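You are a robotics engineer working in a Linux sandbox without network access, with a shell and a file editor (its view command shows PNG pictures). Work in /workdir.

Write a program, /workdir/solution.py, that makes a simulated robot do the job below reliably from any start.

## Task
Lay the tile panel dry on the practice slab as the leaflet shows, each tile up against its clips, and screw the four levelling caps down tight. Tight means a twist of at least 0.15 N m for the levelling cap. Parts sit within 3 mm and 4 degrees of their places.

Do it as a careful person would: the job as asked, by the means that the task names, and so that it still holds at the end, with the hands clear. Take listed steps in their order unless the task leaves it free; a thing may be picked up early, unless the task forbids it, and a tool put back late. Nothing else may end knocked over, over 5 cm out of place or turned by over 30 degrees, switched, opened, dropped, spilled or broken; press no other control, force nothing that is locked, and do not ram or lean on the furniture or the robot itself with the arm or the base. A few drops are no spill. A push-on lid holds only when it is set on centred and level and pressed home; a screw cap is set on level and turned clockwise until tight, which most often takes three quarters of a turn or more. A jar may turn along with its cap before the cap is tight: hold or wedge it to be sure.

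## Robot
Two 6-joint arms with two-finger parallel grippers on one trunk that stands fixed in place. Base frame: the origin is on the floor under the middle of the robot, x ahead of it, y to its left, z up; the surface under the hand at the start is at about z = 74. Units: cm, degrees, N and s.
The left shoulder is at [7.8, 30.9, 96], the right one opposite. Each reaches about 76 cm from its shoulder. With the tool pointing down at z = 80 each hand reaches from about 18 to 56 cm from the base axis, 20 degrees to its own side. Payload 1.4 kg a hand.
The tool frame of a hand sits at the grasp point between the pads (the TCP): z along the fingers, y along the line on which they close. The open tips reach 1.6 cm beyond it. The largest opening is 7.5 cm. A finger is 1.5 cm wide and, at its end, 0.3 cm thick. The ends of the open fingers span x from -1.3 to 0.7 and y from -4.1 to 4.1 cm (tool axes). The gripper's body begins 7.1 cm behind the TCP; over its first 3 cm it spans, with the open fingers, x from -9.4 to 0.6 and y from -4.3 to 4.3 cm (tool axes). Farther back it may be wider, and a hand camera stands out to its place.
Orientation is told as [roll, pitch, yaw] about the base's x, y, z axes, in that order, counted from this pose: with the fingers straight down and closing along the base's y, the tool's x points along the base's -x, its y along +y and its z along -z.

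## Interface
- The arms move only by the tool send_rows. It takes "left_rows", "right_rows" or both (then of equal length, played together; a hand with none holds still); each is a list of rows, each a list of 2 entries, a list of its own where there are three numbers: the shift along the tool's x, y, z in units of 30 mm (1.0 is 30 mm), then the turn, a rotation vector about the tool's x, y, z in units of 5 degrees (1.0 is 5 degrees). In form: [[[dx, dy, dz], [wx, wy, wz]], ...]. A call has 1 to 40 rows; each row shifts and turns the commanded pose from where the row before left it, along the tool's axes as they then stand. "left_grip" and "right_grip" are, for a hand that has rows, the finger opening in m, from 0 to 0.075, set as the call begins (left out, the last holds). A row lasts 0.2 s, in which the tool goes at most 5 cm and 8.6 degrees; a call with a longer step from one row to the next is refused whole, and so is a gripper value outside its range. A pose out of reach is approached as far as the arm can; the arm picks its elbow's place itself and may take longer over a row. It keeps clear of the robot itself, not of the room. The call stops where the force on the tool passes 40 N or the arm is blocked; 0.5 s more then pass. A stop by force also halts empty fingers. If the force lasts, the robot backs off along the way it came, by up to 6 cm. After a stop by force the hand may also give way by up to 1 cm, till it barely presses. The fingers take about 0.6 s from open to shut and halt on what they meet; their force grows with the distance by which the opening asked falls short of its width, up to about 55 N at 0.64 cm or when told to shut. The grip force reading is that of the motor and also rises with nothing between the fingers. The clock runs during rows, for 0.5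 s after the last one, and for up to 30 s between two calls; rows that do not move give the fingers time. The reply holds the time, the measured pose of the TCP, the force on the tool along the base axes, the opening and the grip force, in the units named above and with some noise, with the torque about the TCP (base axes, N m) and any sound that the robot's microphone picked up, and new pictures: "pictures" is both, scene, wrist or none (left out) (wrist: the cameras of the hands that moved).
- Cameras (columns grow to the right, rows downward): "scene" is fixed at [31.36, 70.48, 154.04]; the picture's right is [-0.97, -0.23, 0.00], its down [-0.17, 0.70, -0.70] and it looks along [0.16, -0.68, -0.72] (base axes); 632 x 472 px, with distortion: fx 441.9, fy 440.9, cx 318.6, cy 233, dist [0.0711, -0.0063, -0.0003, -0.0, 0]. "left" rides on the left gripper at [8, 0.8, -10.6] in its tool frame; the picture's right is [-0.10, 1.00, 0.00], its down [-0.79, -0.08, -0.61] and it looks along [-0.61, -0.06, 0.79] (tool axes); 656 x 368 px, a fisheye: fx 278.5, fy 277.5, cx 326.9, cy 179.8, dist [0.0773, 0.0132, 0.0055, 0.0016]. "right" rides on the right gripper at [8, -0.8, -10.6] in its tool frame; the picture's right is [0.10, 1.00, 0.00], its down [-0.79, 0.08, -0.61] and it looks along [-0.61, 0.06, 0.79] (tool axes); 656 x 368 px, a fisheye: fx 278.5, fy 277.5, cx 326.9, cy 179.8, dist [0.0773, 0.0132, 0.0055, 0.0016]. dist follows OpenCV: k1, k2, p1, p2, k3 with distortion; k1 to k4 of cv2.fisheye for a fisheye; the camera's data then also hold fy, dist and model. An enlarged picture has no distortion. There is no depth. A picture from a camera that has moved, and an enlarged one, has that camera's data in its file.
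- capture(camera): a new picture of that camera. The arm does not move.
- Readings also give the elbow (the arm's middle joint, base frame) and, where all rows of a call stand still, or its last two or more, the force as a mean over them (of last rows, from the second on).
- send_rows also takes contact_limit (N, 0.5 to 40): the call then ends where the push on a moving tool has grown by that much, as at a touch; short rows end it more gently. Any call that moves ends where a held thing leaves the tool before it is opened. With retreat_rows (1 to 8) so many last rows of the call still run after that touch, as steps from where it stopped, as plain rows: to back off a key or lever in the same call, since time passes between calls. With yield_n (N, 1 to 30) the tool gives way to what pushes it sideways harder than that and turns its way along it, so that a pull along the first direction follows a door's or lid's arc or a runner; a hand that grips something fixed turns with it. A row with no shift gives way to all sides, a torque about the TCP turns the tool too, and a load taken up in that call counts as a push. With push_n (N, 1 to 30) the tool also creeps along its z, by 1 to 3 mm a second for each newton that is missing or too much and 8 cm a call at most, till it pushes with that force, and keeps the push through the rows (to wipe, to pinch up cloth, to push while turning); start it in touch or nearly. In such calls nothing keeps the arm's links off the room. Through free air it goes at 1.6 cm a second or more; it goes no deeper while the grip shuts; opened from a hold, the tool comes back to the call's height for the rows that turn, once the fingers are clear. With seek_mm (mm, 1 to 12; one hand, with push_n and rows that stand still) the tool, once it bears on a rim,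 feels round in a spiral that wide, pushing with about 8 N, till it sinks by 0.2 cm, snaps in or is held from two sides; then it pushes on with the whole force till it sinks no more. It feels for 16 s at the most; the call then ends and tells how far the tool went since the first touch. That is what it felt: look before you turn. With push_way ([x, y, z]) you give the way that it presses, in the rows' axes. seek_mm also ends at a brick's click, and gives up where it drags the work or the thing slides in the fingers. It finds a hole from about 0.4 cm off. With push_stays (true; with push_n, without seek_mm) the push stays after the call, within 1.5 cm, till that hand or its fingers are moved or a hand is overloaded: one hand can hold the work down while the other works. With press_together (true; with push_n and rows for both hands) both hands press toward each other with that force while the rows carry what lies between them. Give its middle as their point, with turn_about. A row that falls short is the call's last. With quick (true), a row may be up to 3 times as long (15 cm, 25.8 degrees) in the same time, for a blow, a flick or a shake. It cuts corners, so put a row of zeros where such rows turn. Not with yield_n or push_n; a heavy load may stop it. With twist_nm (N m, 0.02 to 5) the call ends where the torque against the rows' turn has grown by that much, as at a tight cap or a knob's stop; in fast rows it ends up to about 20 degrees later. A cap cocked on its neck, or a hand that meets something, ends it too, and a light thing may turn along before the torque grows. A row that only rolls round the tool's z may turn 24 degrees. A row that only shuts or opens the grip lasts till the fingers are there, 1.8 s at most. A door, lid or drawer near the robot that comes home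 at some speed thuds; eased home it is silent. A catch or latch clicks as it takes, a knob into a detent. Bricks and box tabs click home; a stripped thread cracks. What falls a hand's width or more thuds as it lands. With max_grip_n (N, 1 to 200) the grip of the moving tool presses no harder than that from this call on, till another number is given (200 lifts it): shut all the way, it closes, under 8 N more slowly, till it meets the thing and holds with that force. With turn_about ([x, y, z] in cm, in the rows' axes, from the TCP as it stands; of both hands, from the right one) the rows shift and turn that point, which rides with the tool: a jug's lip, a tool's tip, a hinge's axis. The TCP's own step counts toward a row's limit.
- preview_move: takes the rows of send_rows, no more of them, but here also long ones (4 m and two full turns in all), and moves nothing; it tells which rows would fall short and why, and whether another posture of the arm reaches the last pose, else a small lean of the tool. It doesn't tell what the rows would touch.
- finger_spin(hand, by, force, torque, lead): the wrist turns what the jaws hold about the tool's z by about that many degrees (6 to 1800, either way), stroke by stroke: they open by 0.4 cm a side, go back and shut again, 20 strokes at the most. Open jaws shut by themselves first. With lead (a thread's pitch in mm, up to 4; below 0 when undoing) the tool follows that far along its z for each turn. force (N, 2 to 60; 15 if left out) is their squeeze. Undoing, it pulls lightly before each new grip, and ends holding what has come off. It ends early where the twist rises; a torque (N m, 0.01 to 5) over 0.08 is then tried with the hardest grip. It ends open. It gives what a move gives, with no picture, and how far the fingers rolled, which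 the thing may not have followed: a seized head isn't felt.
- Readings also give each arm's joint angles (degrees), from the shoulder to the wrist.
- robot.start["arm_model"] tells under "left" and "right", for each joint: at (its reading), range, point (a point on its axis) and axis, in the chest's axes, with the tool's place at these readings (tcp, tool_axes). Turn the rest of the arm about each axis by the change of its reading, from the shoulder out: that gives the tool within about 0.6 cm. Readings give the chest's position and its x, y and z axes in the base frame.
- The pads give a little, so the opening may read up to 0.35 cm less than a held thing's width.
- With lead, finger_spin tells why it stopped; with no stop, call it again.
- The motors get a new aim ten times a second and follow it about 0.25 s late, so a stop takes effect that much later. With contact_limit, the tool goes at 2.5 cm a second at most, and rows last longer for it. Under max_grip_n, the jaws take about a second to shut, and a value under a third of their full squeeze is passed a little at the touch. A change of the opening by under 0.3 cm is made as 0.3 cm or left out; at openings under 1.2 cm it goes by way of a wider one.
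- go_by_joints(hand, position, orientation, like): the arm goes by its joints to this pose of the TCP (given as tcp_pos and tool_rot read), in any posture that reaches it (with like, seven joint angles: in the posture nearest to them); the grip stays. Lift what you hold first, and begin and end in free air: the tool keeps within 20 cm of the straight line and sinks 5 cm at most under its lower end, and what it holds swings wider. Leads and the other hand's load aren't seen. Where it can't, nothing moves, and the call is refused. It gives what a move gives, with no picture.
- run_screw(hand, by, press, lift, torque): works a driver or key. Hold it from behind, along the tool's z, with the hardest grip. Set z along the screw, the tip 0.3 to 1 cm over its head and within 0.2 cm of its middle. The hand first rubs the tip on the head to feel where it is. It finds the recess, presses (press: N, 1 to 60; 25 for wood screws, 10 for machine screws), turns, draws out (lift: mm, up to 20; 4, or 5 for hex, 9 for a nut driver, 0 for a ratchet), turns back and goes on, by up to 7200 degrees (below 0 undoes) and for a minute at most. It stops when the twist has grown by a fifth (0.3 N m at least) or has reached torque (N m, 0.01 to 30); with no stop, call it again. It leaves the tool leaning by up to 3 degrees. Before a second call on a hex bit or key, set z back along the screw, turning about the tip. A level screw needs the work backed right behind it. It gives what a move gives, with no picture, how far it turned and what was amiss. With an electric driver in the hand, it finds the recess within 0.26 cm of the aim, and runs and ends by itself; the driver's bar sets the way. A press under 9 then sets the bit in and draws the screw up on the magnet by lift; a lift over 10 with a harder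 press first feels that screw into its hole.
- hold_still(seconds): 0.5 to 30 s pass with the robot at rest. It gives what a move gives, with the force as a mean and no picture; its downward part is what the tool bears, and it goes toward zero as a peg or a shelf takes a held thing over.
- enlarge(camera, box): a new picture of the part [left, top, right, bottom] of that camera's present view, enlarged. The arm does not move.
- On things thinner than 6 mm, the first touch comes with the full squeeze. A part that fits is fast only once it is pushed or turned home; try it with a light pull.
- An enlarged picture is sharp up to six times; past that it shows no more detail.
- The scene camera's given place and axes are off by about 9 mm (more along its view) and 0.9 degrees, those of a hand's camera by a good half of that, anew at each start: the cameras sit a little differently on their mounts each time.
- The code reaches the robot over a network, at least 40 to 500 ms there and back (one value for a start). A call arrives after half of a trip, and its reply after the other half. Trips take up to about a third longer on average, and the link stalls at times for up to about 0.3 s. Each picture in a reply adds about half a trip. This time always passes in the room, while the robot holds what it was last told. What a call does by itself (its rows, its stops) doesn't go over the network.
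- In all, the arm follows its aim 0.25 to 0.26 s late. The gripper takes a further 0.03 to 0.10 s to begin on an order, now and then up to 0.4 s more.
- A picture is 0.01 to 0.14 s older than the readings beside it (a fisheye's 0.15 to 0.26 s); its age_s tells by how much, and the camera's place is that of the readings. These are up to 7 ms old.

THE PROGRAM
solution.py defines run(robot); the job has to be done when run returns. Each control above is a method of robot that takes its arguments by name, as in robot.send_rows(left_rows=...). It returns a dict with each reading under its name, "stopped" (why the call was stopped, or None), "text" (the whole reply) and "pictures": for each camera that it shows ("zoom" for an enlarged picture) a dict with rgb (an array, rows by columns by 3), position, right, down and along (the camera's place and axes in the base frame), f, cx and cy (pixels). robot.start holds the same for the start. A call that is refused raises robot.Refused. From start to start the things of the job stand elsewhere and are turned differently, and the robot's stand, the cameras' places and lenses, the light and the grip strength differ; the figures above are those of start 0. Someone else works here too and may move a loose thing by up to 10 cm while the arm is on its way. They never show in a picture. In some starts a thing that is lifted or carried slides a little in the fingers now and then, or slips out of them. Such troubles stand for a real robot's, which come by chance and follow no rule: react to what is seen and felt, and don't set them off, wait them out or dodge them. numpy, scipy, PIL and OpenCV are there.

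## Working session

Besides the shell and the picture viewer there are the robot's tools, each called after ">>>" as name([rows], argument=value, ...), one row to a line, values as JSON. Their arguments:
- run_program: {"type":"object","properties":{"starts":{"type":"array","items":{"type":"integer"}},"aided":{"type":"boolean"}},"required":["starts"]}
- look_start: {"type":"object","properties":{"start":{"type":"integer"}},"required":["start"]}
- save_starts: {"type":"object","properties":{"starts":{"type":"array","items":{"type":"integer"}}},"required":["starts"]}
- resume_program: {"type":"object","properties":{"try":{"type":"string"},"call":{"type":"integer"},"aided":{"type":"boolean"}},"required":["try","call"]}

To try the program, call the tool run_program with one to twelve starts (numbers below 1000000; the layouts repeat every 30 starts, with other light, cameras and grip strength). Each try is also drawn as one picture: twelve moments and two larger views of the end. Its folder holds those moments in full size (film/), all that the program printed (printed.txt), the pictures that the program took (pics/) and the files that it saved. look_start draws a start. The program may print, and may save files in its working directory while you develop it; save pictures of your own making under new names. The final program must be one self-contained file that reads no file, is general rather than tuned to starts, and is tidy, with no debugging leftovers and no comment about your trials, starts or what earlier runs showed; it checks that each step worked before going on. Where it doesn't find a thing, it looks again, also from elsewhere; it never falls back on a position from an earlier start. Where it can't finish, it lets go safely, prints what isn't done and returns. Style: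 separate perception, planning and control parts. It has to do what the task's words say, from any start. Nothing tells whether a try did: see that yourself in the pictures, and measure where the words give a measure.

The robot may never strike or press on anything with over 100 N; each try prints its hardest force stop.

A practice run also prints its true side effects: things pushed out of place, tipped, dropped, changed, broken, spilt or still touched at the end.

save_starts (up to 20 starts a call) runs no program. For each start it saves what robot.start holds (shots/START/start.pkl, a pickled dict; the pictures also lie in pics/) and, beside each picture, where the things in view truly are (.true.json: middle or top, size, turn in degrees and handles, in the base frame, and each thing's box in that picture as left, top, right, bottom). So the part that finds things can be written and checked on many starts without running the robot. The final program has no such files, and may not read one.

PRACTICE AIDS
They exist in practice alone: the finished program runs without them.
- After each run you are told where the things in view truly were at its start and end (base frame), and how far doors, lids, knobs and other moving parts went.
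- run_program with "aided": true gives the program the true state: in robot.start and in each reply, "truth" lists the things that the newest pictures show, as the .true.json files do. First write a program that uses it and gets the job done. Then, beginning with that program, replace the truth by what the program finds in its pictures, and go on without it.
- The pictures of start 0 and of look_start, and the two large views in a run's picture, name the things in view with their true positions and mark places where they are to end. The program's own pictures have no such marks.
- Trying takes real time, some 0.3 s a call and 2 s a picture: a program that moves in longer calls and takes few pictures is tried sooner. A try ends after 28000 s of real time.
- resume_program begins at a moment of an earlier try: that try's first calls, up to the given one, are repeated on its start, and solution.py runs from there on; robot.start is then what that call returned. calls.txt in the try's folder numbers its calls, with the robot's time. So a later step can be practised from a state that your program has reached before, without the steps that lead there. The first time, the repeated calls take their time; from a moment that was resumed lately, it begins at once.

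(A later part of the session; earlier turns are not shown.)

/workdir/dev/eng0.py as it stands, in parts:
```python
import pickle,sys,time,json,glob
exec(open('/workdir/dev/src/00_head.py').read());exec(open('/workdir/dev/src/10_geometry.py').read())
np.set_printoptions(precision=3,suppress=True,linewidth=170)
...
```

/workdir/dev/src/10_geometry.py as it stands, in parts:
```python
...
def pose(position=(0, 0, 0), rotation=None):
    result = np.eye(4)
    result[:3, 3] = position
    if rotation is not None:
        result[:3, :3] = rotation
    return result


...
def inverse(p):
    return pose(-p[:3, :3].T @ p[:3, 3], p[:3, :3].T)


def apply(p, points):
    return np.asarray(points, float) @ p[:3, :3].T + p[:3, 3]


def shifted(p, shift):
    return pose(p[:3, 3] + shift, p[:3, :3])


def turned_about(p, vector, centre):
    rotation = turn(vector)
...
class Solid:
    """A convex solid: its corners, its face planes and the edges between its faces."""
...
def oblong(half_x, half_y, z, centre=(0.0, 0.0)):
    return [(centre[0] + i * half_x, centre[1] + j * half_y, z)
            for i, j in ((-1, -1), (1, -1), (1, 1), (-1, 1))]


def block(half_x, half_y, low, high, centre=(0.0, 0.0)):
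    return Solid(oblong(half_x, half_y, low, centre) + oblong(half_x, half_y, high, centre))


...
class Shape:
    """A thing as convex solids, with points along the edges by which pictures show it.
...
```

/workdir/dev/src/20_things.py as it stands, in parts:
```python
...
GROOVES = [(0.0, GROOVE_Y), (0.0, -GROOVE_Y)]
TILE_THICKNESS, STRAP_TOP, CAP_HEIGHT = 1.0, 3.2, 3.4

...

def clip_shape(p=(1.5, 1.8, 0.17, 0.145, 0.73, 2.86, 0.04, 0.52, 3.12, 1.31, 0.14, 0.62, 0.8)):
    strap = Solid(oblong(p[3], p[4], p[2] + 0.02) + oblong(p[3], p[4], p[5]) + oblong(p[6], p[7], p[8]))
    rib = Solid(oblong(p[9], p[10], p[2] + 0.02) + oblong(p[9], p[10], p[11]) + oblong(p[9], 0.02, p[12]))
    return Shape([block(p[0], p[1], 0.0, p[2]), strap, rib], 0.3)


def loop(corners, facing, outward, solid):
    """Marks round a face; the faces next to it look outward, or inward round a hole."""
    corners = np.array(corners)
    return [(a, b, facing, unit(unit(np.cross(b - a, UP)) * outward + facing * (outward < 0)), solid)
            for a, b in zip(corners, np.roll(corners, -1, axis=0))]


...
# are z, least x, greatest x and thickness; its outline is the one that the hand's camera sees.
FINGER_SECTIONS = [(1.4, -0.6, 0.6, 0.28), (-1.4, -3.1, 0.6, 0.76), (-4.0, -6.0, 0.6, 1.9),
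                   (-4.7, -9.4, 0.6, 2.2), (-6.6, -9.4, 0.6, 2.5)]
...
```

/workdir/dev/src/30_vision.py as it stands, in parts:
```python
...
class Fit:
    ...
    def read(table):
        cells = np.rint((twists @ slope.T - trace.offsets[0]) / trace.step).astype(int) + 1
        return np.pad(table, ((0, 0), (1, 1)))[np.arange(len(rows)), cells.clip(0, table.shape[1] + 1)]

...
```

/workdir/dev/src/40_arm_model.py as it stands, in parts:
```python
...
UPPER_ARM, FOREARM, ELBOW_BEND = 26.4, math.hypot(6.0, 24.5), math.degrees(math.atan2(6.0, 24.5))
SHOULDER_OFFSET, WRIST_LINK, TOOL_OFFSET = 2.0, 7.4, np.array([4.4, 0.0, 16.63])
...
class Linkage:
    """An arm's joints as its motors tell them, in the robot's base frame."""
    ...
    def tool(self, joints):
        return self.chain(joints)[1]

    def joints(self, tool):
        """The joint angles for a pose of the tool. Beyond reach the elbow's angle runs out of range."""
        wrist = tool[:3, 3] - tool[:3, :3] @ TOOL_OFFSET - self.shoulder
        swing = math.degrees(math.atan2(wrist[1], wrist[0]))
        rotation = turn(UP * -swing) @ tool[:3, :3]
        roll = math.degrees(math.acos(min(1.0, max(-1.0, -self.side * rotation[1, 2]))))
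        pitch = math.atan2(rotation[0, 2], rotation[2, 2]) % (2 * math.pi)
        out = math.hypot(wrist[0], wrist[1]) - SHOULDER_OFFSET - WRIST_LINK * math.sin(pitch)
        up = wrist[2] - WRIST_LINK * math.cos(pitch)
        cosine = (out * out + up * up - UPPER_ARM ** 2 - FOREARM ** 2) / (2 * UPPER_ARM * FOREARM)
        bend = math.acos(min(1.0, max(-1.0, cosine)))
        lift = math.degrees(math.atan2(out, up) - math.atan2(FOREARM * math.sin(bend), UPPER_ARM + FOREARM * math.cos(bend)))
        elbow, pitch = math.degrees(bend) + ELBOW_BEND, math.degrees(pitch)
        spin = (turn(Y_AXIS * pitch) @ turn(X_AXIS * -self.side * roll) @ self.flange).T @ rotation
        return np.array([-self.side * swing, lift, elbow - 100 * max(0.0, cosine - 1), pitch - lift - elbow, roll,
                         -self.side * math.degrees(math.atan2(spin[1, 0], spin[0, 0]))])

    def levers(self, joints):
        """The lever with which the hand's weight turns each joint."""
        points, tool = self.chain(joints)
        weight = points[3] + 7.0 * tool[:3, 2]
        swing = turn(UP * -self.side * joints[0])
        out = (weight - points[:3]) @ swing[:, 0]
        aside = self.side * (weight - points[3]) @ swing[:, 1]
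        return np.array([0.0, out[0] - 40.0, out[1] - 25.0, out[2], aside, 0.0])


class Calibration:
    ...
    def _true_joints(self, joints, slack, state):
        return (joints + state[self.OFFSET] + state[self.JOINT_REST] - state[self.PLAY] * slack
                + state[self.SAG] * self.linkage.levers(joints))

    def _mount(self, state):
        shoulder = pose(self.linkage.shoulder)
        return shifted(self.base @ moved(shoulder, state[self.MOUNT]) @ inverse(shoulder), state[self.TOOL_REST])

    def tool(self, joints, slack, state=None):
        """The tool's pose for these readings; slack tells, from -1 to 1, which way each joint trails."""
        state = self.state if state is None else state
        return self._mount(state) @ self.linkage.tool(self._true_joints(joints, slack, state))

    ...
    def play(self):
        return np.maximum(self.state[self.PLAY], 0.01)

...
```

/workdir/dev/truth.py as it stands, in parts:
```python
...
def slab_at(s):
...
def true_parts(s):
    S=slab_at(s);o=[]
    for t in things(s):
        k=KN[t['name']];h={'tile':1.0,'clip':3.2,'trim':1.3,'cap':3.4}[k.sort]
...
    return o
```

```bash
cd /workdir/dev; cat src/50_search.py src/55_scene.py src/70_arm.py
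```

```text
# =============================================================================
# Perception: finding the slab and the parts in a picture
# =============================================================================

class TopView:
    """A picture redrawn as seen from above on a level plane; rows run along x, columns along y."""

    def __init__(self, look, low, high, z, cell):
        self.low, self.cell, self.z = np.asarray(low, float), cell, z
        xs, ys = (np.arange(a, b, cell) for a, b in zip(low, high))
        points = np.stack(np.meshgrid(xs, ys, [z], indexing="ij"), -1)[:, :, 0]
        self.colours = look.views[0].colours(look.views[0].project(look.in_camera(points)))
        coarse = points[1::3, 1::3]
        seen = np.float32(look.sees(coarse.reshape(-1, 3)).reshape(coarse.shape[:2]))
        self.seen = cv2.resize(seen, points.shape[1::-1], interpolation=cv2.INTER_NEAREST)

    def mean(self, values, half, yaw, centre=(0.0, 0.0), hole=None):
        """At each cell the mean of the values over a turned oblong, and the share of it that is seen."""
        reach = math.ceil((math.hypot(*half) + math.hypot(*centre)) / self.cell)
        cells = np.stack(np.mgrid[-reach:reach + 1, -reach:reach + 1], -1) * self.cell
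        local = np.abs(cells @ turn(UP * yaw)[:2, :2] - centre)
        kernel = np.float32((local <= half).all(axis=-1) & ((local > hole).any(axis=-1) if hole else True))
        kernel /= kernel.sum()
        share = cv2.filter2D(self.seen, -1, kernel, borderType=cv2.BORDER_CONSTANT)
        total = cv2.filter2D(np.float32(values) * self.seen, -1, kernel, borderType=cv2.BORDER_CONSTANT)
        return total / np.maximum(share, 0.02), share

    def peaks(self, scores, yaws, apart, least, count):
        """The best places, as flat poses, from one map of scores for each yaw."""
        best, turned = np.max(scores, axis=0), np.argmax(scores, axis=0)
        tops = np.argwhere((best == ndimage.maximum_filter(best, round(apart / self.cell) * 2 + 1)) & (best > least))
        tops = sorted(map(tuple, tops), key=lambda cell: -best[cell])[:count]
        return [flat_pose((*(self.low + np.array(cell) * self.cell), self.z), yaws[turned[cell]]) for cell in tops]


def slab_guesses(look):
    """Where a bright, even oblong of the slab's size shows; the look is in the base's axes."""
    top = TopView(look, (15, -50), (85, 50), 0.0, 0.6)
    bright = np.log(top.colours[..., 2] + 0.1)
    yaws, scores = np.arange(-24, 25, 4), []
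    inner, outer = np.array(SLAB_HALF) - 0.5, np.array(SLAB_HALF) + 2.0
    for yaw in yaws:
        inside, share = top.mean(bright, inner, yaw)
        scatter = np.sqrt(np.maximum(top.mean(bright ** 2, inner, yaw)[0] - inside ** 2, 0))
        around, _ = top.mean(bright, outer, yaw, hole=SLAB_HALF)
        scores.append((inside - around - scatter) * np.minimum(share / 0.6, 1))
    return top.peaks(scores, yaws, 3.0, 0.05, 3)


def slab_grey(picture, look, slab):
    """The colour of the slab's top in a picture."""
    across, along = np.meshgrid(np.linspace(-7, 7, 15), np.linspace(-13, 13, 27))
    points = apply(slab, np.stack([across.ravel(), along.ravel(), np.zeros(across.size)], 1))
    pixels = look.views[0].project(look.in_camera(points[look.sees(points)])).round().astype(int)
    return np.median(picture["rgb"][pixels[:, 1], pixels[:, 0]], axis=0) if len(pixels) > 30 else None


class Eye:
    """A hand's camera with what has been learnt about it and its arm."""

    def __init__(self, linkage, picture, tool_as_read):
        axes = np.stack([picture["right"], picture["down"], picture["along"]], 1)
        camera = pose(picture["position"], Rotation.from_matrix(axes).as_matrix())
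        self.calibration = Calibration(linkage, inverse(tool_as_read) @ camera)
        self.grey = np.full(3, 170.0)
        self.joints = self.slack = None

    def look(self, pictures, joints, slack, opening):
        self.joints, self.slack = joints, slack
        return self._update(Look([View(picture, self.grey) for picture in pictures], None, None, opening))

    def _update(self, look):
        look.tool = self.calibration.tool(self.joints, self.slack)
        look.eye = look.tool @ self.calibration.camera()
        return look

    def find_slab(self, picture, joints, slack, opening):
        """Searches the picture for the slab and, if it is there, makes it the work frame."""
        calibration, fits = self.calibration, []
        look = self.look([picture], joints, slack, opening)
        for guess in slab_guesses(look):
            grey = slab_grey(picture, look, guess)
            if grey is not None:
                trial = Look([View(picture, grey)], look.eye, look.tool, opening)
                fit = fit_shape(SLAB, guess, spread_of(1.2, 3.0), trial)
                fits.append((fit_shape(SLAB, fit.pose, spread_of(0.4, 1.0), trial), grey))
        fits = [(fit, grey) for fit, grey in fits if fit.holds(0.7, 0.45)]
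        if not fits:
            return False
        fit, self.grey = max(fits, key=lambda pair: pair[0].agreement * pair[0].seen)
        calibration.base = inverse(flat_pose((*fit.pose[:2, 3], 0.0), yaw_of(fit.pose))) @ calibration.base
        seen_at = inverse(look.eye) @ fit.pose
        look = self.look([picture], joints, slack, opening)
        return self.learn_from_slab(look, (), look.eye @ seen_at)

    def learn_from_slab(self, look, parts, found=None):
        """Corrects the calibration, and the look with it, by where the slab shows."""
        calibration = self.calibration

        def shows(state):
            return look.eye @ inverse(calibration.tool(self.joints, self.slack, state) @ calibration.camera(state))

        def measure(guess, spread):
            if found is not None:
                guess, spread = found, spread_of(0.3, 1.0)
            fit = fit_shape(SLAB, guess, spread, look, parts)
            if fit.seen > 0.08 and fit.agreement < 0.85:
                wider = fit_shape(SLAB, guess, spread + spread_of(0.3, 0.5), look, parts)
                if wider.agreement > fit.agreement + 0.1:
                    fit = wider
            return fit if fit.holds(0.6, 0.08) else None

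        doubt = spread_of(0.02, 0.04)
        fit = calibration.learn(shows, measure, doubt)
        self.last = fit  # DEV
        if fit is not None:
            look.eye = inverse(fit.pose) @ look.eye
            look.tool = look.eye @ inverse(calibration.camera())
        return fit is not None

    def learn_from_fingers(self, look):
        """Corrects the camera's seat by where the open fingers show."""
        def measure(guess, spread):
            fingers = open_fingers(look.opening)
            fits = [fit_shape(fingers, shifted(guess, look.eye[:3, 2] * depth), spread, look, None)
                    for depth in (0.0, -1.0, 1.0)]
            fit = max(fits, key=lambda fit: fit.agreement)
            return fit if fit.holds(0.85) else None

        fit = self.calibration.learn(lambda state: look.eye @ inverse(self.calibration.camera(state)), measure,
                                     spread_of(0.01, 0.05))
        self.last = fit  # DEV
        self._update(look)
        return fit is not None


WORK_AREA = np.array([(-22.5, -58.0), (23.0, 56.0)])
FARTHEST_SIGHT = 48.0


def colour_match(part, look, others):
    """How well the colours suit the part where it should show, and the share of it that shows."""
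    points, normals = part.kind.shape.skin
    points = apply(part.pose, points)
    facing = (unit(look.eye[:3, 3] - points) * (normals @ part.pose[:3, :3].T)).sum(axis=1)
    points, facing = points[facing > 0], facing[facing > 0]
    view, seen = look.views[0], look.in_camera(points)
    weights = facing * (view.shows(seen) & ~look.hidden(points, others))
    alike = likeness(part.kind, view.colours(view.project(seen)[None])[0])
    return float(alike @ weights / max(weights.sum(), 1e-6)), float(weights.sum() / facing.sum())


def sight_spread(look, point, across, along, turns):
    """A spread that is widest along the line of sight to a point."""
    sight = unit(point - look.eye[:3, 3])
    spread = spread_of(across, turns)
    spread[:3, :3] += np.outer(sight, sight) * along ** 2
    return spread


def flat_guesses(kind, look):
    """Poses at which a tile or a trim may lie, from where its colour fills an oblong of its size."""
    half = kind.shape.corners.max(axis=0)
    low = np.maximum(WORK_AREA[0] - 5, look.eye[:2, 3] - 36)
    high = np.minimum(WORK_AREA[1], look.eye[:2, 3] + 36)
    top = TopView(look, low, high, BOARD_Z + min(half[2], 0.5 + half[:2].min() / 5), 0.3)
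    alike, scores = likeness(kind, top.colours), []
    yaws = np.arange(0, 180, 9 if kind.sort == "tile" else 4)
    for yaw in yaws:
        inside, share = top.mean(alike, half[:2], yaw)
        around, _ = top.mean(alike, half[:2] + 1.2, yaw, hole=tuple(half[:2] + 0.5))
        scores.append((inside - 0.8 * around) * np.minimum(share / 0.6, 1))
    for guess in top.peaks(scores, yaws, 1.2, 0.25, 8):
        guess[2, 3] = BOARD_Z
        leans = (2, 2, 3), (9, 9, 4)
        yield [(guess, sight_spread(look, guess[:3, 3], 0.4, 0.8, turns)) for turns in leans]


@functools.cache
def attitudes(kind):
    """Rotations in which a clip or a cap may rest, with a penalty for the less common ones."""
    spins = np.arange(0, 180, 15) if kind is CLIP else [0]
    leans = (0, 18, 34, 65, 90, 110) if kind is CLIP else (0, 18, 36, 65, 99, 180)
    rows = [(turn(UP * way) @ turn(X_AXIS * lean) @ turn(UP * spin), 0.04 * (lean > 0) + 0.03 * (lean > 40))
            for lean in leans for way in (range(0, 360, 20) if lean % 180 else [0]) for spin in spins]
    return columns(rows)


def blobs(kind, look, known):
    """The sight lines of each patch of a kind's colour that no known part explains."""
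    view = look.views[0]
    pixels = np.argwhere(ndimage.binary_opening(likeness(kind, view.image) > 0.4))[:, ::-1]
    rays = view.rays(pixels) @ look.eye[:3, :3].T
    ranges = (BOARD_Z - look.eye[2, 3]) / np.minimum(rays[:, 2], -1e-3)
    points = look.eye[:3, 3] + rays * ranges[:, None]
    fresh = ((points[:, :2] > WORK_AREA[0]) & (points[:, :2] < WORK_AREA[1] + 3)).all(axis=1) & (ranges < FARTHEST_SIGHT)
    fresh[fresh] = ~look.hidden(points[fresh] + 3 * rays[fresh], known)
    mask = np.zeros(view.image.shape[:2], bool)
    mask[pixels[fresh, 1], pixels[fresh, 0]] = True
    labels = ndimage.label(mask)[0][pixels[:, 1], pixels[:, 0]]
    areas = np.bincount(labels, (ranges / view.focal[0]) ** 2)
    for label in np.flatnonzero((areas > 4) & (areas < 45)):
        patch = rays[labels == label]
        if label and areas[label] < 19:
            yield patch
        if label and areas[label] > 15:
            along = (patch - patch.mean(axis=0)) @ np.linalg.svd(patch - patch.mean(axis=0), full_matrices=False)[2][0]
            yield from np.array_split(patch[np.argsort(along)], max(2, round(areas[label] / 12)))


def lump_guesses(kind, look, known):
    """Poses at which a clip or a cap may rest, from how well their outlines suit a patch of colour."""
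    rotations, penalties = attitudes(kind)
    corners = (kind.shape.corners - kind.shape.centre) @ rotations.transpose(0, 2, 1)
    angles = np.radians(np.arange(0, 360, 15))
    circle = np.stack([np.cos(angles), np.sin(angles)], 1)
    for rays in blobs(kind, look, known):
        sight = unit(rays.mean(axis=0))
        plane = np.linalg.svd(sight[None])[2][1:]
        rough = (BOARD_Z + 1.0 - look.eye[2, 3]) / sight[2]
        patch = (rays @ plane.T / (rays @ sight)[:, None] @ circle.T).max(axis=0) + 0.3 / look.views[0].focal[0]
        outlines = (corners @ plane.T / (1 + corners @ sight / rough)[..., None] @ circle.T).max(axis=1)
        sizes = np.clip(outlines.mean(axis=1) / patch.mean(), rough - 2.5, rough + 2.5)
        misfits = patch * sizes[:, None] - outlines
        shifts = misfits @ circle / (len(circle) / 2)
        costs = np.sqrt(((misfits - shifts @ circle.T) ** 2).mean(axis=1)) + penalties + 0.02 * np.abs(sizes - rough)
        upright, lying = np.flatnonzero(penalties == 0), np.flatnonzero(rotations[:, 2, 2] < 0.1)
        guesses = []
        for i in dict.fromkeys([*upright[np.argsort(costs[upright])[:2]], *np.argsort(costs)[:4], *lying[np.argsort(costs[lying])[:2]]]):
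            centre = look.eye[:3, 3] + sight * sizes[i] + shifts[i] @ plane
            turns = (7, 7, 7) if penalties[i] else (2, 2, 7)
            guesses.append((pose(centre - rotations[i] @ kind.shape.centre, rotations[i]),
                            sight_spread(look, centre, 0.2, 0.8, turns)))
        yield guesses


def unrest(part):
    """A penalty for a pose in which a part can hardly be at rest."""
    skin = apply(part.pose, part.kind.shape.skin[0])
    lowest, leaning = apply(part.pose, part.kind.shape.corners)[:, 2].min(), lean_of(part.pose) > 8
    if SLAB.shape.distance(skin * (1, 1, 0)).min() <= 0:
        gap = max(-SLAB.shape.distance(skin).min(), lowest - 1.5, 0.0)
    else:
        levels = (TABLE_Z,) if 8 < lean_of(part.pose) < 50 else (TABLE_Z, BOARD_Z)
        gap = min(abs(lowest - level) for level in levels)
    return 0.04 * leaning + 0.25 * max(0.0, gap - 0.3) ** 2


def overlap(one, other):
    return other.distance(apply(one.pose, one.kind.shape.skin[0])).min() < -0.45 or norm(one.centre - other.centre) < (
        0.8 if TRIM in (one.kind, other.kind) else 2.0)


class Scene:
    """The parts, as far as they have been seen."""

    def __init__(self):
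        self.parts = []

    def others(self, part):
        return [other for other in self.parts if other is not part]

    def lacking(self, credit=0.0):
        return [kind for kind, count in STOCK.items()
                if sum(part.kind is kind and part.credit >= credit for part in self.parts) < count]

    @staticmethod
    def judge(kind, guess, spread, look, others, least_shown=0.35):
        """Fits a part. Its credit tells how well edges and colours bear it out; None if too little shows."""
        fit = fit_shape(kind, guess, spread, look, others)
        part = Part(kind, fit.pose, fit.spread)
        colour, shown = colour_match(part, look, others)
        part.credit = fit.agreement * min(1.0, 0.3 + colour) if min(fit.seen, shown) > least_shown else None
        return part

    def search(self, kind, look):
        """Takes up the parts of a kind that show and are not known yet."""
        for guesses in lump_guesses(kind, look, self.parts) if kind in (CLIP, CAP) else flat_guesses(kind, look):
            if any(overlap(Part(kind, guesses[0][0]), part) for part in self.parts if part.kind is kind):
                continue
            trials = [self.judge(kind, guess, spread, look, self.parts, 0.55) for guess, spread in guesses]
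            best = max(trials, key=lambda part: (part.credit or 0) - unrest(part))
            rivals = [part for part in self.parts if overlap(best, part)]
            inside = ((best.centre[:2] > WORK_AREA[0]) & (best.centre[:2] < WORK_AREA[1])).all()
            if (inside and (best.credit or 0) - unrest(best) > (0.4 if kind in (CLIP, CAP) else 0.6)
                    and all(best.credit > part.credit and not part.placed for part in rivals)):
                self.parts = [part for part in self.parts if part not in rivals] + [best]
        ranked = sorted((part for part in self.parts if part.kind is kind), key=lambda part: (not part.placed, -part.credit))
        self.parts = [part for part in self.parts if part not in ranked[STOCK[kind]:]]

    def recheck(self, part, look):
        """Measures a known part again. Gives whether it is there, or None if the look can't tell."""
        others = self.others(part)
        if norm(part.centre - look.eye[:3, 3]) > FARTHEST_SIGHT or colour_match(part, look, others)[1] < 0.4:
            return None
        trial = self.judge(part.kind, part.pose, part.spread + spread_of(0.12, 0.7), look, others)
        if trial.credit is None:
            return None
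        if trial.credit < 0.8:
            wider = self.judge(part.kind, part.pose, part.spread + spread_of(0.5, 5.0), look, others)
            trial = wider if (wider.credit or 0) > trial.credit + 0.08 else trial
        if trial.credit > 0.55:
            part.pose, part.spread, part.credit = trial.pose, trial.spread, (part.credit + trial.credit) / 2
        return trial.credit > 0.55

    def update(self, look):
        """Measures the loose parts in view, forgets those that are gone and searches for what is lacking."""
        doubted = [part for part in self.parts if not part.placed and self.recheck(part, look) is False]
        self.parts = [part for part in self.parts if part not in doubted]
        for kind in self.lacking(0.78):
            self.search(kind, look)
        for part in doubted:
            others = self.parts
            if (part.kind in self.lacking() and colour_match(part, look, others)[0] > 0.45
                    and not any(overlap(part, other) for other in others)):
                self.parts.append(part)


# =============================================================================
# Control: moving a soft arm whose joints stick
# =============================================================================

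ROW_SHIFT, ROW_TURN, MOST_ROWS = 30.0 / 10, 5.0, 40
STILL_ROW = [[0.0, 0.0, 0.0], [0.0, 0.0, 0.0]]


def read_pose(reply, hand):
    rotation = Rotation.from_euler("xyz", reply[hand + "_tool_rot"], degrees=True).as_matrix()
    return pose(reply[hand + "_tcp_pos"], rotation @ FINGERS_DOWN)


def eased(count):
    """Shares of a way for that many rows, starting and ending gently."""
    speeds = np.minimum(np.minimum(np.arange(1, count + 1), np.arange(count, 0, -1)), 3)
    return np.cumsum(speeds) / speeds.sum()


class Arm:
    """One arm. Friction makes each joint trail its command by an angle that depends on the way
    it turns; the arm learns these angles and leads its commands by them."""

    def __init__(self, robot, hand):
        self.robot, self.hand, self.side = robot, hand, 1 if hand == "left" else -1
        start = robot.start
        self.linkage = Linkage(self.side, start["chest position"])
        self.eye = Eye(self.linkage, start["pictures"][hand], read_pose(start, hand))
        self.calibration = self.eye.calibration
        self.leads = np.array([[-0.52, -2.0, -1.4, -0.65, -0.7, -0.8], [0.52, 1.65, 0.5, 1.1, 0.75, 0.8]])
        self.aim = read_pose(start, hand)
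        self.joints, self.slack = self.linkage.joints(self.aim), np.zeros(6)
        self._take(start)

    @property
    def tool(self):
        return self.calibration.tool(self.joints, self.slack)

    @property
    def posture(self):
        """The joints' readings without their play."""
        return self.joints - self.calibration.play * self.slack

    def _take(self, reply):
        """Takes up the readings of a reply; the joints and the tool's pose refine each other."""
        coarse = np.delete(reply[self.hand + "_joint angles"], 2)
        weights = 1 / np.array([0.006] * 3 + [0.03] * 3)
        slope = derivative(self.linkage.tool, coarse) * weights[:, None]
        misfit = twist_between(self.linkage.tool(coarse), read_pose(reply, self.hand)) * weights
        joints = coarse + np.linalg.solve(slope.T @ slope + np.eye(6) / 0.03 ** 2, slope.T @ misfit)
        self.slack = np.clip(self.slack + (joints - self.joints) / self.calibration.play, -1, 1)
        self.calibration.travel(joints - self.joints)
        self.joints = joints
        self.opening = reply[self.hand + "_grip_width"]
        self.force = np.array(reply[self.hand + "_contact_force"])
        self.moment = np.array(reply[self.hand + "_moment"])
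        return reply

    def _rows(self, aims):
        rows = []
        for aim in aims:
            step = inverse(self.aim) @ aim
            shift, spin = step[:3, 3], turn_vector(step[:3, :3])
            parts = max(1, math.ceil(norm(shift) / 4.9), math.ceil(norm(spin) / 8.5))
            for i in range(parts):
                along = turn(spin * i / parts).T @ shift / parts
                rows.append([(along / ROW_SHIFT).tolist(), (spin / parts / ROW_TURN).tolist()])
            self.aim = aim
        return rows

    def send(self, commands, opening=None, **options):
        """Plays joint commands as rows. Gives the last reply."""
        rows = self._rows([self.linkage.tool(command) for command in commands])
        if opening is not None:
            options[self.hand + "_grip"] = min(max(opening, 0.0), WIDEST_OPENING) / 100
        for first in range(0, len(rows), MOST_ROWS):
            reply = self._take(self.robot.send_rows(**{self.hand + "_rows": rows[first:first + MOST_ROWS]}, **options))
            if reply["stopped"] or "out of reach" in reply["text"] or options.keys() & {"push_n", "yield_n"}:
                self.take_aim()
                break
        return reply

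    def take_aim(self):
        """Sets the command anew where the arm stands, after the robot has changed it by itself."""
        self.aim = self.linkage.tool(self.joints + self.leads.mean(axis=0))
        angles = Rotation.from_matrix(self.aim[:3, :3] @ FINGERS_DOWN).as_euler("xyz", degrees=True)
        self._take(self.robot.go_by_joints(hand=self.hand, position=self.aim[:3, 3].tolist(), orientation=angles.tolist(),
                                           like=np.insert(self.joints, 2, 0.0).tolist()))

    @property
    def command(self):
        return self.linkage.joints(self.aim)

    def lead(self, directions):
        return np.where(directions > 0, self.leads[1], self.leads[0])

    def follow(self, postures, speed=2.0, opening=None, rest=0, free=True, **options):
        """Moves through the postures at about that many cm a row."""
        way = np.array([self.posture, *postures])
        tools = [self.linkage.tool(posture) for posture in way]
        steps = [twist_between(a, b) for a, b in zip(tools, tools[1:])]
        lengths = np.cumsum([0.0] + [max(norm(s[:3]) / speed, norm(s[3:]) / min(3 * speed, 7.5), 1e-6) for s in steps])
        count = math.ceil(lengths[-1] + min(lengths[-1], 2))
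        timed = np.stack([np.interp(np.r_[0, eased(count)] * lengths[-1], lengths, angles) for angles in way.T], 1)
        commands, directions, run = self._led(timed)
        reply = self.send(commands + commands[-1:] * rest, opening, **options)
        if free and not reply["stopped"]:
            self._learn_leads(directions, run)
        return reply

    def _led(self, timed):
        """Commands that lead each joint along its timed angles. Small turns back are left out."""
        ahead, directions, run = self.command - timed[0], np.zeros(6), np.zeros(6)
        commands, held = [], timed[0].copy()
        for i, posture in enumerate(timed[1:], 1):
            coming = np.sign(timed[i:] - timed[i - 1:-1])
            same_way = np.cumprod(coming == coming[0], axis=0).sum(axis=0)
            stretch = timed[i - 1 + same_way, np.arange(6)] - held
            going = (np.abs(stretch) > 0.08) | (coming[0] == directions)
            going &= (posture - held) * coming[0] > 0
            run = np.where(going, np.where(coming[0] == directions, run, 0) + np.abs(posture - held), run)
            directions = np.where(going, coming[0], directions)
            ahead = np.where(going, self.lead(directions) + self.calibration.play * directions, ahead)
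            if i == 1:
                commands.append(held + ahead)
            held = np.where(going, posture, held)
            commands.append(held + ahead)
        return commands, directions, run

    def _learn_leads(self, directions, run):
        trailing = self.command - self.joints
        for j in np.flatnonzero(run > 1.5):
            side = int(directions[j] > 0)
            self.leads[side, j] += 0.15 * np.clip(trailing[j] - self.leads[side, j], -0.6, 0.6)
            self.slack[j] = directions[j]

    def settle(self, target, point, tolerance, turn_tolerance=1.0, tries=6):
        """Creeps until a point of the tool frame is that close to where the target pose has it."""
        about = pose(point)
        scale = 1 / np.concatenate([np.broadcast_to(tolerance, 3), np.broadcast_to(turn_tolerance, 3)])
        for attempt in range(tries + 1):
            misfit = twist_between(self.tool @ about, target @ about) * scale
            if np.abs(misfit).max() <= 1 or attempt == tries:
                return np.abs(misfit).max() <= 1
            slope = derivative(lambda joints: self.calibration.tool(joints, self.slack) @ about, self.joints)
            self.send([self._creep(slope * scale[:, None], misfit)])

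    def _creep(self, slope, misfit):
        """The command that best takes the misfit away, with as few joints moved and reversed as may be."""
        ahead = self.command - self.joints
        doubts = np.linalg.norm(slope, axis=0)
        best = None
        for chosen in itertools.product((0.0, 1.0), repeat=6):
            used = slope * chosen
            change = np.linalg.solve(used.T @ used + 0.3 * np.eye(6), used.T @ misfit)
            short = np.sign(change) * (self.lead(change) - ahead)
            scatter = (0.07 + 0.07 * np.clip(short, 0, 2)) * doubts * chosen
            cost = norm(misfit - used @ change) ** 2 + 0.5 * norm(scatter) ** 2 + 0.3 * norm(change) ** 2
            if any(chosen) and (best is None or cost < best[0]):
                best = cost, change, np.maximum(short, 0) * 0.92
        _, change, short = best
        direction = np.sign(change)
        return self.command + change + direction * (short + self.calibration.play * (1 - direction * self.slack))

    def relax(self):
        """Takes the push out of the arm, so that it stays put when it is freed."""
        self.send([self.joints + self.leads.mean(axis=0)])

    def grip(self, opening, force=None):
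        self.send([self.command], opening, **({"max_grip_n": force} if force else {}))

    def look(self, closely=None):
        """Takes a picture and, if points are given, an enlarged one round them."""
        reply = self.robot.capture(camera=self.hand)
        look = self.eye.look([reply["pictures"][self.hand]], self.joints, self.slack, self.opening)
        if closely is not None:
            self.enlarge(look, closely)
        return look

    def enlarge(self, look, points):
        wide = look.views[0]
        pixels = wide.project(look.in_camera(points))
        half = np.clip(np.ptp(pixels, axis=0).max() / 2 + 12, 60, 150)
        middle = np.clip((pixels.min(axis=0) + pixels.max(axis=0)) / 2, half, wide.size - half)
        box = [int(v) for v in (*(middle - half), *(middle + half))]
        look.views.append(View(self.robot.enlarge(camera=self.hand, box=box)["pictures"]["zoom"], self.eye.grey))
```

```bash
cd /workdir/dev; cat lib.py rec.py mk.sh exp/e4.py exp/e5.py ds2.py t16.py truth.py dump.py
```

```text
import glob,pickle,time,sys,os
for f in sorted(glob.glob('/workdir/dev/src/*.py')): exec(compile(open(f).read(),f,'exec'))
np.set_printoptions(precision=2,suppress=True,linewidth=170)
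from dump import mont
def draw(im,kind,placed,look,view,others=(),col=(0,255,255),sc=1):
    vis=visible_edges(kind.shape,placed,look,others);t=Trace(kind,placed,look,view,vis,2)
    if t.count:
        for p,o in zip(t.pixels,t.outline):cv2.circle(im,tuple(int(round(((x+.5)*sc-.5)*8)) for x in p),8,col if o else (255,0,255),-1,cv2.LINE_AA,3)
def img(view,sc=1):
    im=np.clip(view.image*175,0,255).astype(np.uint8)
    return cv2.resize(im,None,fx=sc,fy=sc,interpolation=cv2.INTER_CUBIC) if sc!=1 else im.copy()
def drawres(im,kind,placed,look,view,others=(),sc=1):
    vis=visible_edges(kind.shape,placed,look,others);t=Trace(kind,placed,look,view,vis,3)
    if not t.count:return
    o,st=t.matches(np.zeros(t.count),2.2);noise=np.hypot(0.35,0.015*np.linalg.norm(t.gain,axis=1))
    for p,oo,s,n,ol in zip(t.pixels,o,st,noise,t.outline):
        col=((0,255,0) if ol else (0,200,255)) if abs(oo)<2.2*n and s>0.12 else (255,0,0) if s>0.12 else (255,0,255)
        cv2.circle(im,tuple(int(round(((x+.5)*sc-.5)*8)) for x in p),9,col,-1,cv2.LINE_AA,3)
def records(run):
    d=run if run.startswith('/') else '/workdir/runs/'+run;out=[];n=0
    with open(d+'/rec.pkl','rb') as f:
        while True:
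            try:e=pickle.load(f)
            except EOFError:break
            if e[0] not in('note','refused'):
                if e[0]!='start':n+=1
                e[2]['_n']=n;e[2]['_d']=d
            out.append(e)
    files={k:iter(sorted(glob.glob(f'{d}/pics/*_{k}.png'),key=lambda f:int(os.path.basename(f).split('_')[0]))) for k in('left','right','scene','zoom')}
    for e in out:
        if e[0] not in('note','refused'):
            for k,p in e[2]['pictures'].items():p['file']=next(files[k],None)
    return out
def with_rgb(r):
    r=dict(r);r['pictures']={k:dict(p,rgb=cv2.imread(p['file'])[...,::-1].copy()) for k,p in r['pictures'].items()};return r
class End(BaseException):pass
class Replay:
    class Refused(Exception):pass
    def __init__(s,run,stop=None):
        s.L=[e for e in records(run) if e[0]!='note'];s.start=with_rgb(s.L[0][2]);s.i=0;s.n=0;s.stop=stop
    def note(s,**kw):pass
    def __getattr__(s,name):
        def g(**kw):
            s.i+=1
            if s.i>=len(s.L) or (s.stop and s.n>=s.stop):raise End('end')
            e=s.L[s.i]
            if e[0]=='refused':raise s.Refused(e[2])
            if e[0]!=name:raise End(f'diverged at {s.n+1}: {name} vs {e[0]}')
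            s.n+=1;return with_rgb(e[2])
        return g


# ---- dev recorder
import pickle as _pk
class _Rec:
    def __init__(s,robot):
        s._r=robot;s.Refused=robot.Refused;s.start=robot.start;s._f=open('rec.pkl','wb');s.n=0;s._put('start',{},robot.start)
    def _put(s,name,kw,r):
        r=dict(r);r['pictures']={k:{a:b for a,b in p.items() if a!='rgb'} for k,p in r.get('pictures',{}).items()}
        _pk.dump((name,kw,r),s._f);s._f.flush()
    def note(s,**kw):_pk.dump(('note',kw,s.n),s._f);s._f.flush()
    def __getattr__(s,name):
        f=getattr(s._r,name)
        def g(**kw):
            try:r=f(**kw)
            except s.Refused as e:
                _pk.dump(('refused',kw,str(e)),s._f);raise
            s.n+=1;s._put(name,kw,r);return r
        return g
_run=run
def run(robot):
    global REC
    REC=_Rec(robot);_run(REC)
#!/bin/bash
# mk.sh [experiment.py] : builds solution.py with recorder; "final" builds the clean one
cd /workdir/dev
if [ "$1" = final ]; then cat src/*.py | grep -v '# DEV$' > ../solution.py
else cat src/*.py $1 rec.py > ../solution.py; fi
python3 -m py_compile ../solution.py && wc -l ../solution.py
def look_pose(a,tgt,yaw,tilt,roll,dist):
    R=toolR(yaw,tilt,roll);look=R@np.array([-0.37,0,0.93]);tgt=np.array(tgt,float)
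    for i in range(60):
        p=tgt-look*dist-R@np.array([8,0,-10.6]);q,d=a.k.ik(p,R)
        if d<50.2 and q[3]<85: break
        tgt[:2]+=0.5*(a.k.base[:2]-tgt[:2])/np.linalg.norm(a.k.base[:2]-tgt[:2])
    return p,R
def run(robot):
    A={h:Arm(robot,h) for h in ('left','right')}
    tr=[t for t in robot.start['truth'] if 'cap' in t['name']][0]['centre']
    S=np.array([tr[0]-12,tr[1]-41,76.2])
    LOG.append(dict(tag='S',S=S,start={k:v for k,v in robot.start.items()}))
    for h,a in A.items():
        if abs(a.p[1])<35: a.go((28,42*a.k.sg,96),toolR(0,0),step=4.5,still=0)
    for h,a in A.items():
        g=a.k.sg
        a.go((36,12*g,97),toolR(-20*g,10),step=4.5,still=2);a.pic('first')
        for i,(yaw,tilt,roll,dist) in enumerate([(-30,10,0,24),(-85,0,12,20),(45,15,-10,22),(0,28,0,19)]):
            a.go(*look_pose(a,S+[0,3*g,0],yaw*g,tilt,roll*g,dist),step=4,turn=8,still=2,grip=3 if i==2 else 7.5);a.pic('cal')
            if i in(0,2):a.pic('tips',[225,60,430,265])
        for dx,dy,tilt in ((3,26,10),(3,38,10),(-13,38,0),(-13,26,0)):
            a.go(*look_pose(a,S+[dx+3*(tilt>0),dy*g,-1],0,tilt,0,30),step=4,turn=8,still=2);a.pic('board')
        if h=='left':
            a.go(*look_pose(a,S+[14,21,-1],-10,25,0,19),step=4,turn=8,still=2);a.pic('near');a.pic('nearz',[215,0,440,225])
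        else:
            a.go(*look_pose(a,S+[-1,-40,-1],-40,10,0,19),step=4,turn=8,still=2);a.pic('near');a.pic('nearz',[215,0,440,225])
        a.go((28,42*g,96),toolR(0,0),step=4.5,turn=8,still=0)
    r=robot.capture(camera='scene');LOG.append(dict(tag='scene',pic=r['pictures']['scene']))
    save()


np.set_printoptions(precision=2,suppress=True,linewidth=170)
def goto(a,T,speed=3.0,rest=0,**kw):
    q0,q1=a.posture,a.calibration.joints(T)
    return a.follow([q0+(q1-q0)*s for s in np.linspace(0,1,11)[1:]],speed,rest=rest,**kw)
def line(a,T,speed=1.0,**kw):
    T0=a.tool;tw=twist_between(T0,T)
    return a.follow([a.calibration.joints(moved(T0,tw*s)) for s in np.linspace(0,1,7)[1:]],speed,**kw)
def see(a,tag,closely=None):
    p=a.tool;l=a.look(closely);ok=a.eye.learn_from_slab(l,())
    REC.note(tag=tag,ok=ok,pred=p,tool=l.tool,q=a.joints,slack=a.slack,cmd=a.command,eye=l.eye,w=a.opening,state=a.calibration.state.copy());return l
def run(robot):
    a=Arm(robot,'right');l=Arm(robot,'left')
    goto(l,pose((28,42,96-76.2),tool_rotation(0)))
    goto(a,pose((36,-12,97-76.2),tool_rotation(20,10)),rest=2)
    r=robot.capture(camera='right');print(a.eye.find_slab(r['pictures']['right'],a.joints,a.slack,a.opening))
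    k=a.look(apply(a.tool,[(0,4.5,1.5),(0,-4.5,-2)]));print(a.eye.learn_from_fingers(k))
    for P,R,sp in(((-6,-4,10),(30,10),4.5),((-6,-6,7),(85,0,-10),3),((-7,-5,8),(-40,15),3),((-4,-4,5),(10,20),2)):
        goto(a,pose(P,tool_rotation(*R)),sp)
        for i in range(4):see(a,f'settle{i}');REC.note(tag='t',t=a._take(a.robot.hold_still(seconds=0.5))['time'] if i==2 else 0)
    T=a.tool
    for j,st in((0,.15),(4,.15),(3,.15),(5,.15)):
        for sg in(1,-1):
            e=np.eye(6)[j]*sg;c=a.command;c[j]=a.joints[j]+a.lead(e)[j]
            for i in range(5):
                c=c+e*st;a.send([c,c]);see(a,f'play{j}')
    rng=np.random.default_rng(1)
    for i in range(8):
        T=pose(np.array((-5,-5,3.5))+rng.normal(size=3)*(1.5,1.5,0.3),tool_rotation(10+rng.normal()*5,15))
        n=REC.n;line(a,shifted(T,UP*2),2);line(a,T);e=twist_between(a.tool,T);ok=a.settle(T,(0,0,1),0.05,0.6);see(a,'servo')
        print('servo',e[:3],ok,REC.n-n-3,twist_between(a.tool,T))
    for tilt in(0,20):
        line(a,pose((-7,-10,3.0),tool_rotation(20,tilt)),2,opening=3);see(a,'pre')
        T=a.tool
        for z in(1.9,1.6,1.3,1.0,0.6,0.0):
            line(a,pose((*T[:2,3],z),T[:3,:3]),0.3,free=False,rest=1);see(a,'down')
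            tips=apply(a.tool,[(x,y,1.34) for x in(-.56,.55) for y in(-1.6,1.6)]);print('down',tilt,z,a.tool[:3,3],tips[:,2],a.force)
        line(a,shifted(T,UP),1)
    print(a.leads,a.calibration.state[6:12])
exec(open('/workdir/dev/ds.py').read());exec(open('/workdir/dev/truth.py').read())
CAL=pickle.load(open('/workdir/dev/cal3.pkl','rb'))
def survey(s):
    E,_=entries(f'007_start{s}');E=[e for e in E if e['tag'] in('board','near','first') and (s,e['h'])!=(6,'right')];o=[]
    for e,c in zip(E,CAL[s]):
        l=Look([View(p,c['grey']) for p in e['pics']],c['eye'],c['tool'],c['w']);l.tag=c['tag'];l.h=c['h'];o.append(l)
    return o
exec(open('ds2.py').read())
def check(sc,s):
    P=true_parts(s);o=[];used=set()
    def near(p,c):return min([q for q in sc.parts if q.kind is p.kind],key=lambda q:norm(q.centre-c),default=None)
    C=[np.array(p.t['centre'])-slab_at(s) for p in P];sh=np.median([near(p,c).centre-c for p,c in zip(P,C) if near(p,c)],0)*(1,1,0)
    for p,c in zip(P,C):
        c=c+sh
        m=min([q for q in sc.parts if q.kind is p.kind],key=lambda q:norm(q.centre-c),default=None)
        if m is None or norm(m.centre-c)>2:o.append(f'MISS {p.kind.name} {c}');continue
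        used.add(id(m));dy=wrap(yaw_of(m.pose)-yaw_of(p.pose),180) if p.kind is not CAP else 0
        if norm(m.centre-c)>.55 or abs(dy)>4 or abs(lean_of(m.pose)-p.tilt)>6:o.append(f'OFF {p.kind.name} {m.centre-c} yaw {dy:.0f} lean {lean_of(m.pose):.0f}/{p.tilt} cr {m.credit:.2f}')
    for q in sc.parts:
        if id(q) not in used and (q.kind is not CAP or lean_of(q.pose)>5 or abs(q.centre[2]-.7)>.4):o.append(f'EXTRA {q.kind.name} {q.centre} lean {lean_of(q.pose):.0f} {q.credit:.2f}')
    return o
if __name__=='__main__':
  for s in map(int,sys.argv[1:]):
    sc=Scene();t=time.time()
    for l in survey(s):
        if l.tag=='board':sc.update(l)
    print(s,len(sc.parts),'%.0fs'%(time.time()-t),'min credit %.2f'%min(p.credit for p in sc.parts),*check(sc,s),sep='; ')
import json
KN={'black brick tile':BLACK,'white brick tile':WHITE,'green brick tile':GREEN,'levelling clip':CLIP,'edge trim':TRIM,'levelling cap':CAP}
def things(s):return json.load(open(glob.glob(f'/workdir/shots/{s%30}/pics/*scene.true.json')[0]))['things']
def slab_at(s):
    c=[t for t in things(s) if 'cap' in t['name']][0]['centre'];return np.array([c[0]-12,c[1]-41,76.2])
def true_parts(s):
    S=slab_at(s);o=[]
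    for t in things(s):
        k=KN[t['name']];h={'tile':1.0,'clip':3.2,'trim':1.3,'cap':3.4}[k.sort]
        p=Part(k,flat_pose(np.array(t['centre'])-S-UP*h/2,t['yaw']+90));p.tilt=t['tilt'];p.t=t;o.append(p)
    return o
import pickle,sys,cv2,numpy as np
def pics(run,tags=None,h=None):
    L=pickle.load(open(f'/workdir/runs/{run}/log.pkl','rb'))
    return [e for e in L if 'pic' in e and (tags is None or e['tag'] in tags) and (h is None or e.get('h')==h)]
def mont(ims,cols,out,sc=1.0):
    H=max(i.shape[0] for i in ims);W=max(i.shape[1] for i in ims)
    rows=(len(ims)+cols-1)//cols
    M=np.zeros((rows*H,cols*W,3),np.uint8)
    for k,i in enumerate(ims): M[k//cols*H:k//cols*H+i.shape[0],k%cols*W:k%cols*W+i.shape[1]]=i
    if sc!=1:M=cv2.resize(M,None,fx=sc,fy=sc,interpolation=cv2.INTER_AREA if sc<1 else cv2.INTER_CUBIC)
    cv2.imwrite('/workdir/dev/view/'+out,M[...,::-1])
```

View /workdir/start0/pics/000_scene.png

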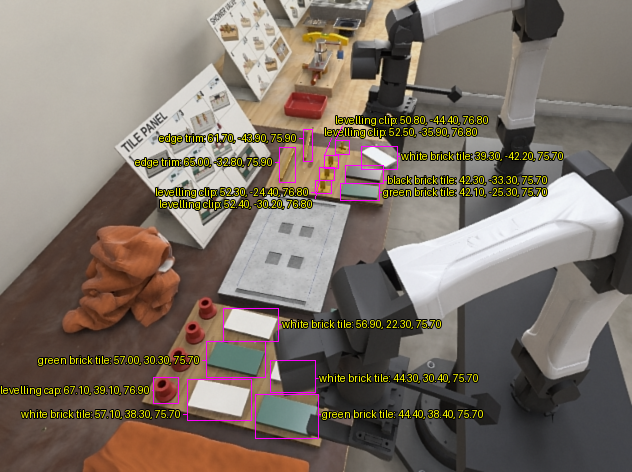

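```bash
cd /workdir/dev; cp -r src /tmp/src_bak0
python3 - <<'EOF'
import re
def sub(f,a,b,c=1):
    s=open(f).read();assert a in s,(f,a);open(f,'w').write(s.replace(a,b,c))
g='src/10_geometry.py'
sub(g,'''def apply(p, points):
    return np.asarray(points, float) @ p[:3, :3].T + p[:3, 3]


def shifted(p, shift):
    return pose(p[:3, 3] + shift, p[:3, :3])
''','''def apply(p, points):
    return np.asarray(points, float) @ p[:3, :3].T + p[:3, 3]


def shifted(poses, shift):
    result = np.array(poses)
    result[..., :3, 3] += shift
    return result
''')
t='src/20_things.py'
s=open(t).read()
a=s.index('def clip_shape');b=s.index('def loop(')
s=s[:a]+'''def clip_shape():
    strap = Solid(oblong(0.145, 0.73, 0.19) + oblong(0.145, 0.73, 2.86) + oblong(0.04, 0.52, STRAP_TOP))
    rib = Solid(oblong(1.31, 0.14, 0.19) + oblong(1.31, 0.14, 0.62) + oblong(1.31, 0.02, 0.8))
    return Shape([block(1.5, 1.8, 0.0, 0.17), strap, rib], 0.3)


'''+s[b:]
s=s.replace('STRAP_TOP, CAP_HEIGHT = 1.0, 3.2, 3.4','STRAP_TOP, CAP_HEIGHT = 1.0, 3.12, 3.4').replace('FINGER_SECTIONS = [(1.4, -0.6','FINGER_TIP = 1.46\nFINGER_SECTIONS = [(FINGER_TIP, -0.6')
open(t,'w').write(s)
m='src/40_arm_model.py'
s=open(m).read()
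a=s.index('    def joints(self, tool):\n        """The joint angles for');b=s.index('    def levers(')
s=s[:a]+'''    def joints(self, tools):
        """The joint angles for poses of the tool. Beyond reach the elbow's angle runs out of range."""
        x, y, z = np.moveaxis(tools[..., :3, 3] - tools[..., :3, :3] @ TOOL_OFFSET - self.shoulder, -1, 0)
        swing = np.arctan2(y, x)
        east, north, up = np.moveaxis(tools[..., :3, :3], (-2, -1), (0, 1))
        outward, sideways = east * np.cos(swing) + north * np.sin(swing), north * np.cos(swing) - east * np.sin(swing)
        roll = np.arccos(np.clip(-self.side * sideways[2], -1, 1))
        pitch = np.arctan2(outward[2], up[2]) % (2 * np.pi)
        across = outward * np.cos(pitch) - up * np.sin(pitch)
        out = np.hypot(x, y) - SHOULDER_OFFSET - WRIST_LINK * np.sin(pitch)
        rise = z - WRIST_LINK * np.cos(pitch)
        cosine = (out * out + rise * rise - UPPER_ARM ** 2 - FOREARM ** 2) / (2 * UPPER_ARM * FOREARM)
        bend = np.arccos(np.clip(cosine, -1, 1))
        lift = np.arctan2(out, rise) - np.arctan2(FOREARM * np.sin(bend), UPPER_ARM + FOREARM * np.cos(bend))
        elbow = bend + math.radians(ELBOW_BEND)
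        return np.degrees(np.stack([-self.side * swing, lift, elbow - 2 * np.maximum(0, cosine - 1), pitch - lift - elbow,
                                    roll, self.side * np.arctan2(across[1], across[0])], -1))

'''+s[b:]
s=s.replace('''    def joints(self, tool):
        """The readings at which the tool stands at this pose, with each joint amid its play."""
        true = self.linkage.joints(inverse(self._mount(self.state)) @ tool)
        rough = true - self.state[self.OFFSET]
        return rough + true - self._true_joints(rough, 0.0, self.state)
''','''    def rough_joints(self, tools):
        return self.linkage.joints(inverse(self._mount(self.state)) @ tools) - self.state[self.OFFSET]

    def joints(self, tool):
        """The readings at which the tool stands at this pose, with each joint amid its play."""
        rough = self.rough_joints(tool)
        return 2 * rough + self.state[self.OFFSET] - self._true_joints(rough, 0.0, self.state)
''')
open(m,'w').write(s)
EOF
cat > /tmp/t.py <<'EOF'
exec(open('/workdir/dev/lib.py').read())
rng=np.random.default_rng(0)
for side in(1,-1):
    L=Linkage(side,(0,0,96));Q=rng.uniform((-60,0,40,-20,40,-110),(60,70,120,80,140,110),(200,6));T=np.array([L.tool(q) for q in Q])
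    print(np.abs(L.joints(T)-Q).max(0),np.abs(L.joints(T[3])-Q[3]).max())
EOF
python3 /tmp/t.py; python3 - <<'EOF'
exec(open('/workdir/dev/lib.py').read());exec(open('/workdir/dev/truth.py').read())
print([tuple(slab_at(s)[:2].round().astype(int).tolist()) for s in range(30)])
for s in (3,6,11,16,25,26,14,18,28):
    print(s,[(p.kind.name[:5],(np.array(p.t['centre'])-slab_at(s)).round(1).tolist(),round(p.t['yaw']),p.tilt) for p in true_parts(s) if p.tilt>2])
EOF
```

```text
[(55, -2), (50, 3), (55, -6), (49, 4), (50, -1), (52, -2), (55, 4), (55, -1), (50, -11), (50, -12), (55, -6), (45, 4), (55, 9), (50, 4), (47, -12), (55, 4), (45, -1), (49, -12), (52, 4), (50, -6), (47, -7), (50, 8), (51, -7), (55, 4), (45, 4), (49, -2), (55, -6), (45, 4), (50, 4), (49, 4)]
3 [('white', [-10.5, -44.5, -0.6], -112, 12)]
6 [('white', [-15.5, -43.7, -0.5], -122, 12), ('edge ', [7.0, -48.2, -1.7], 90, 90)]
11 [('green', [-18.6, 20.6, -0.9], -92, 19)]
16 [('white', [-9.0, -43.7, -0.5], -60, 12)]
25 [('white', [-12.9, -42.9, -0.5], 75, 13)]
26 [('white', [-13.8, -44.2, -0.7], -9, 18), ('level', [0.3, -45.0, -0.1], 0, 35)]
14 [('level', [-1.9, -44.6, 0.1], -90, 39)]
18 [('level', [-1.3, -44.4, 0.1], 28, 25)]
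28 [('level', [-0.9, -43.7, 0.3], -146, 31)]Traceback (most recent call last):
  File "/tmp/t.py", line 1, in <module>
    exec(open('/workdir/dev/lib.py').read())
    ~~~~^^^^^^^^^^^^^^^^^^^^^^^^^^^^^^^^^^^^
  File "<string>", line 4, in <module>
ModuleNotFoundError: No module named 'dump'
```

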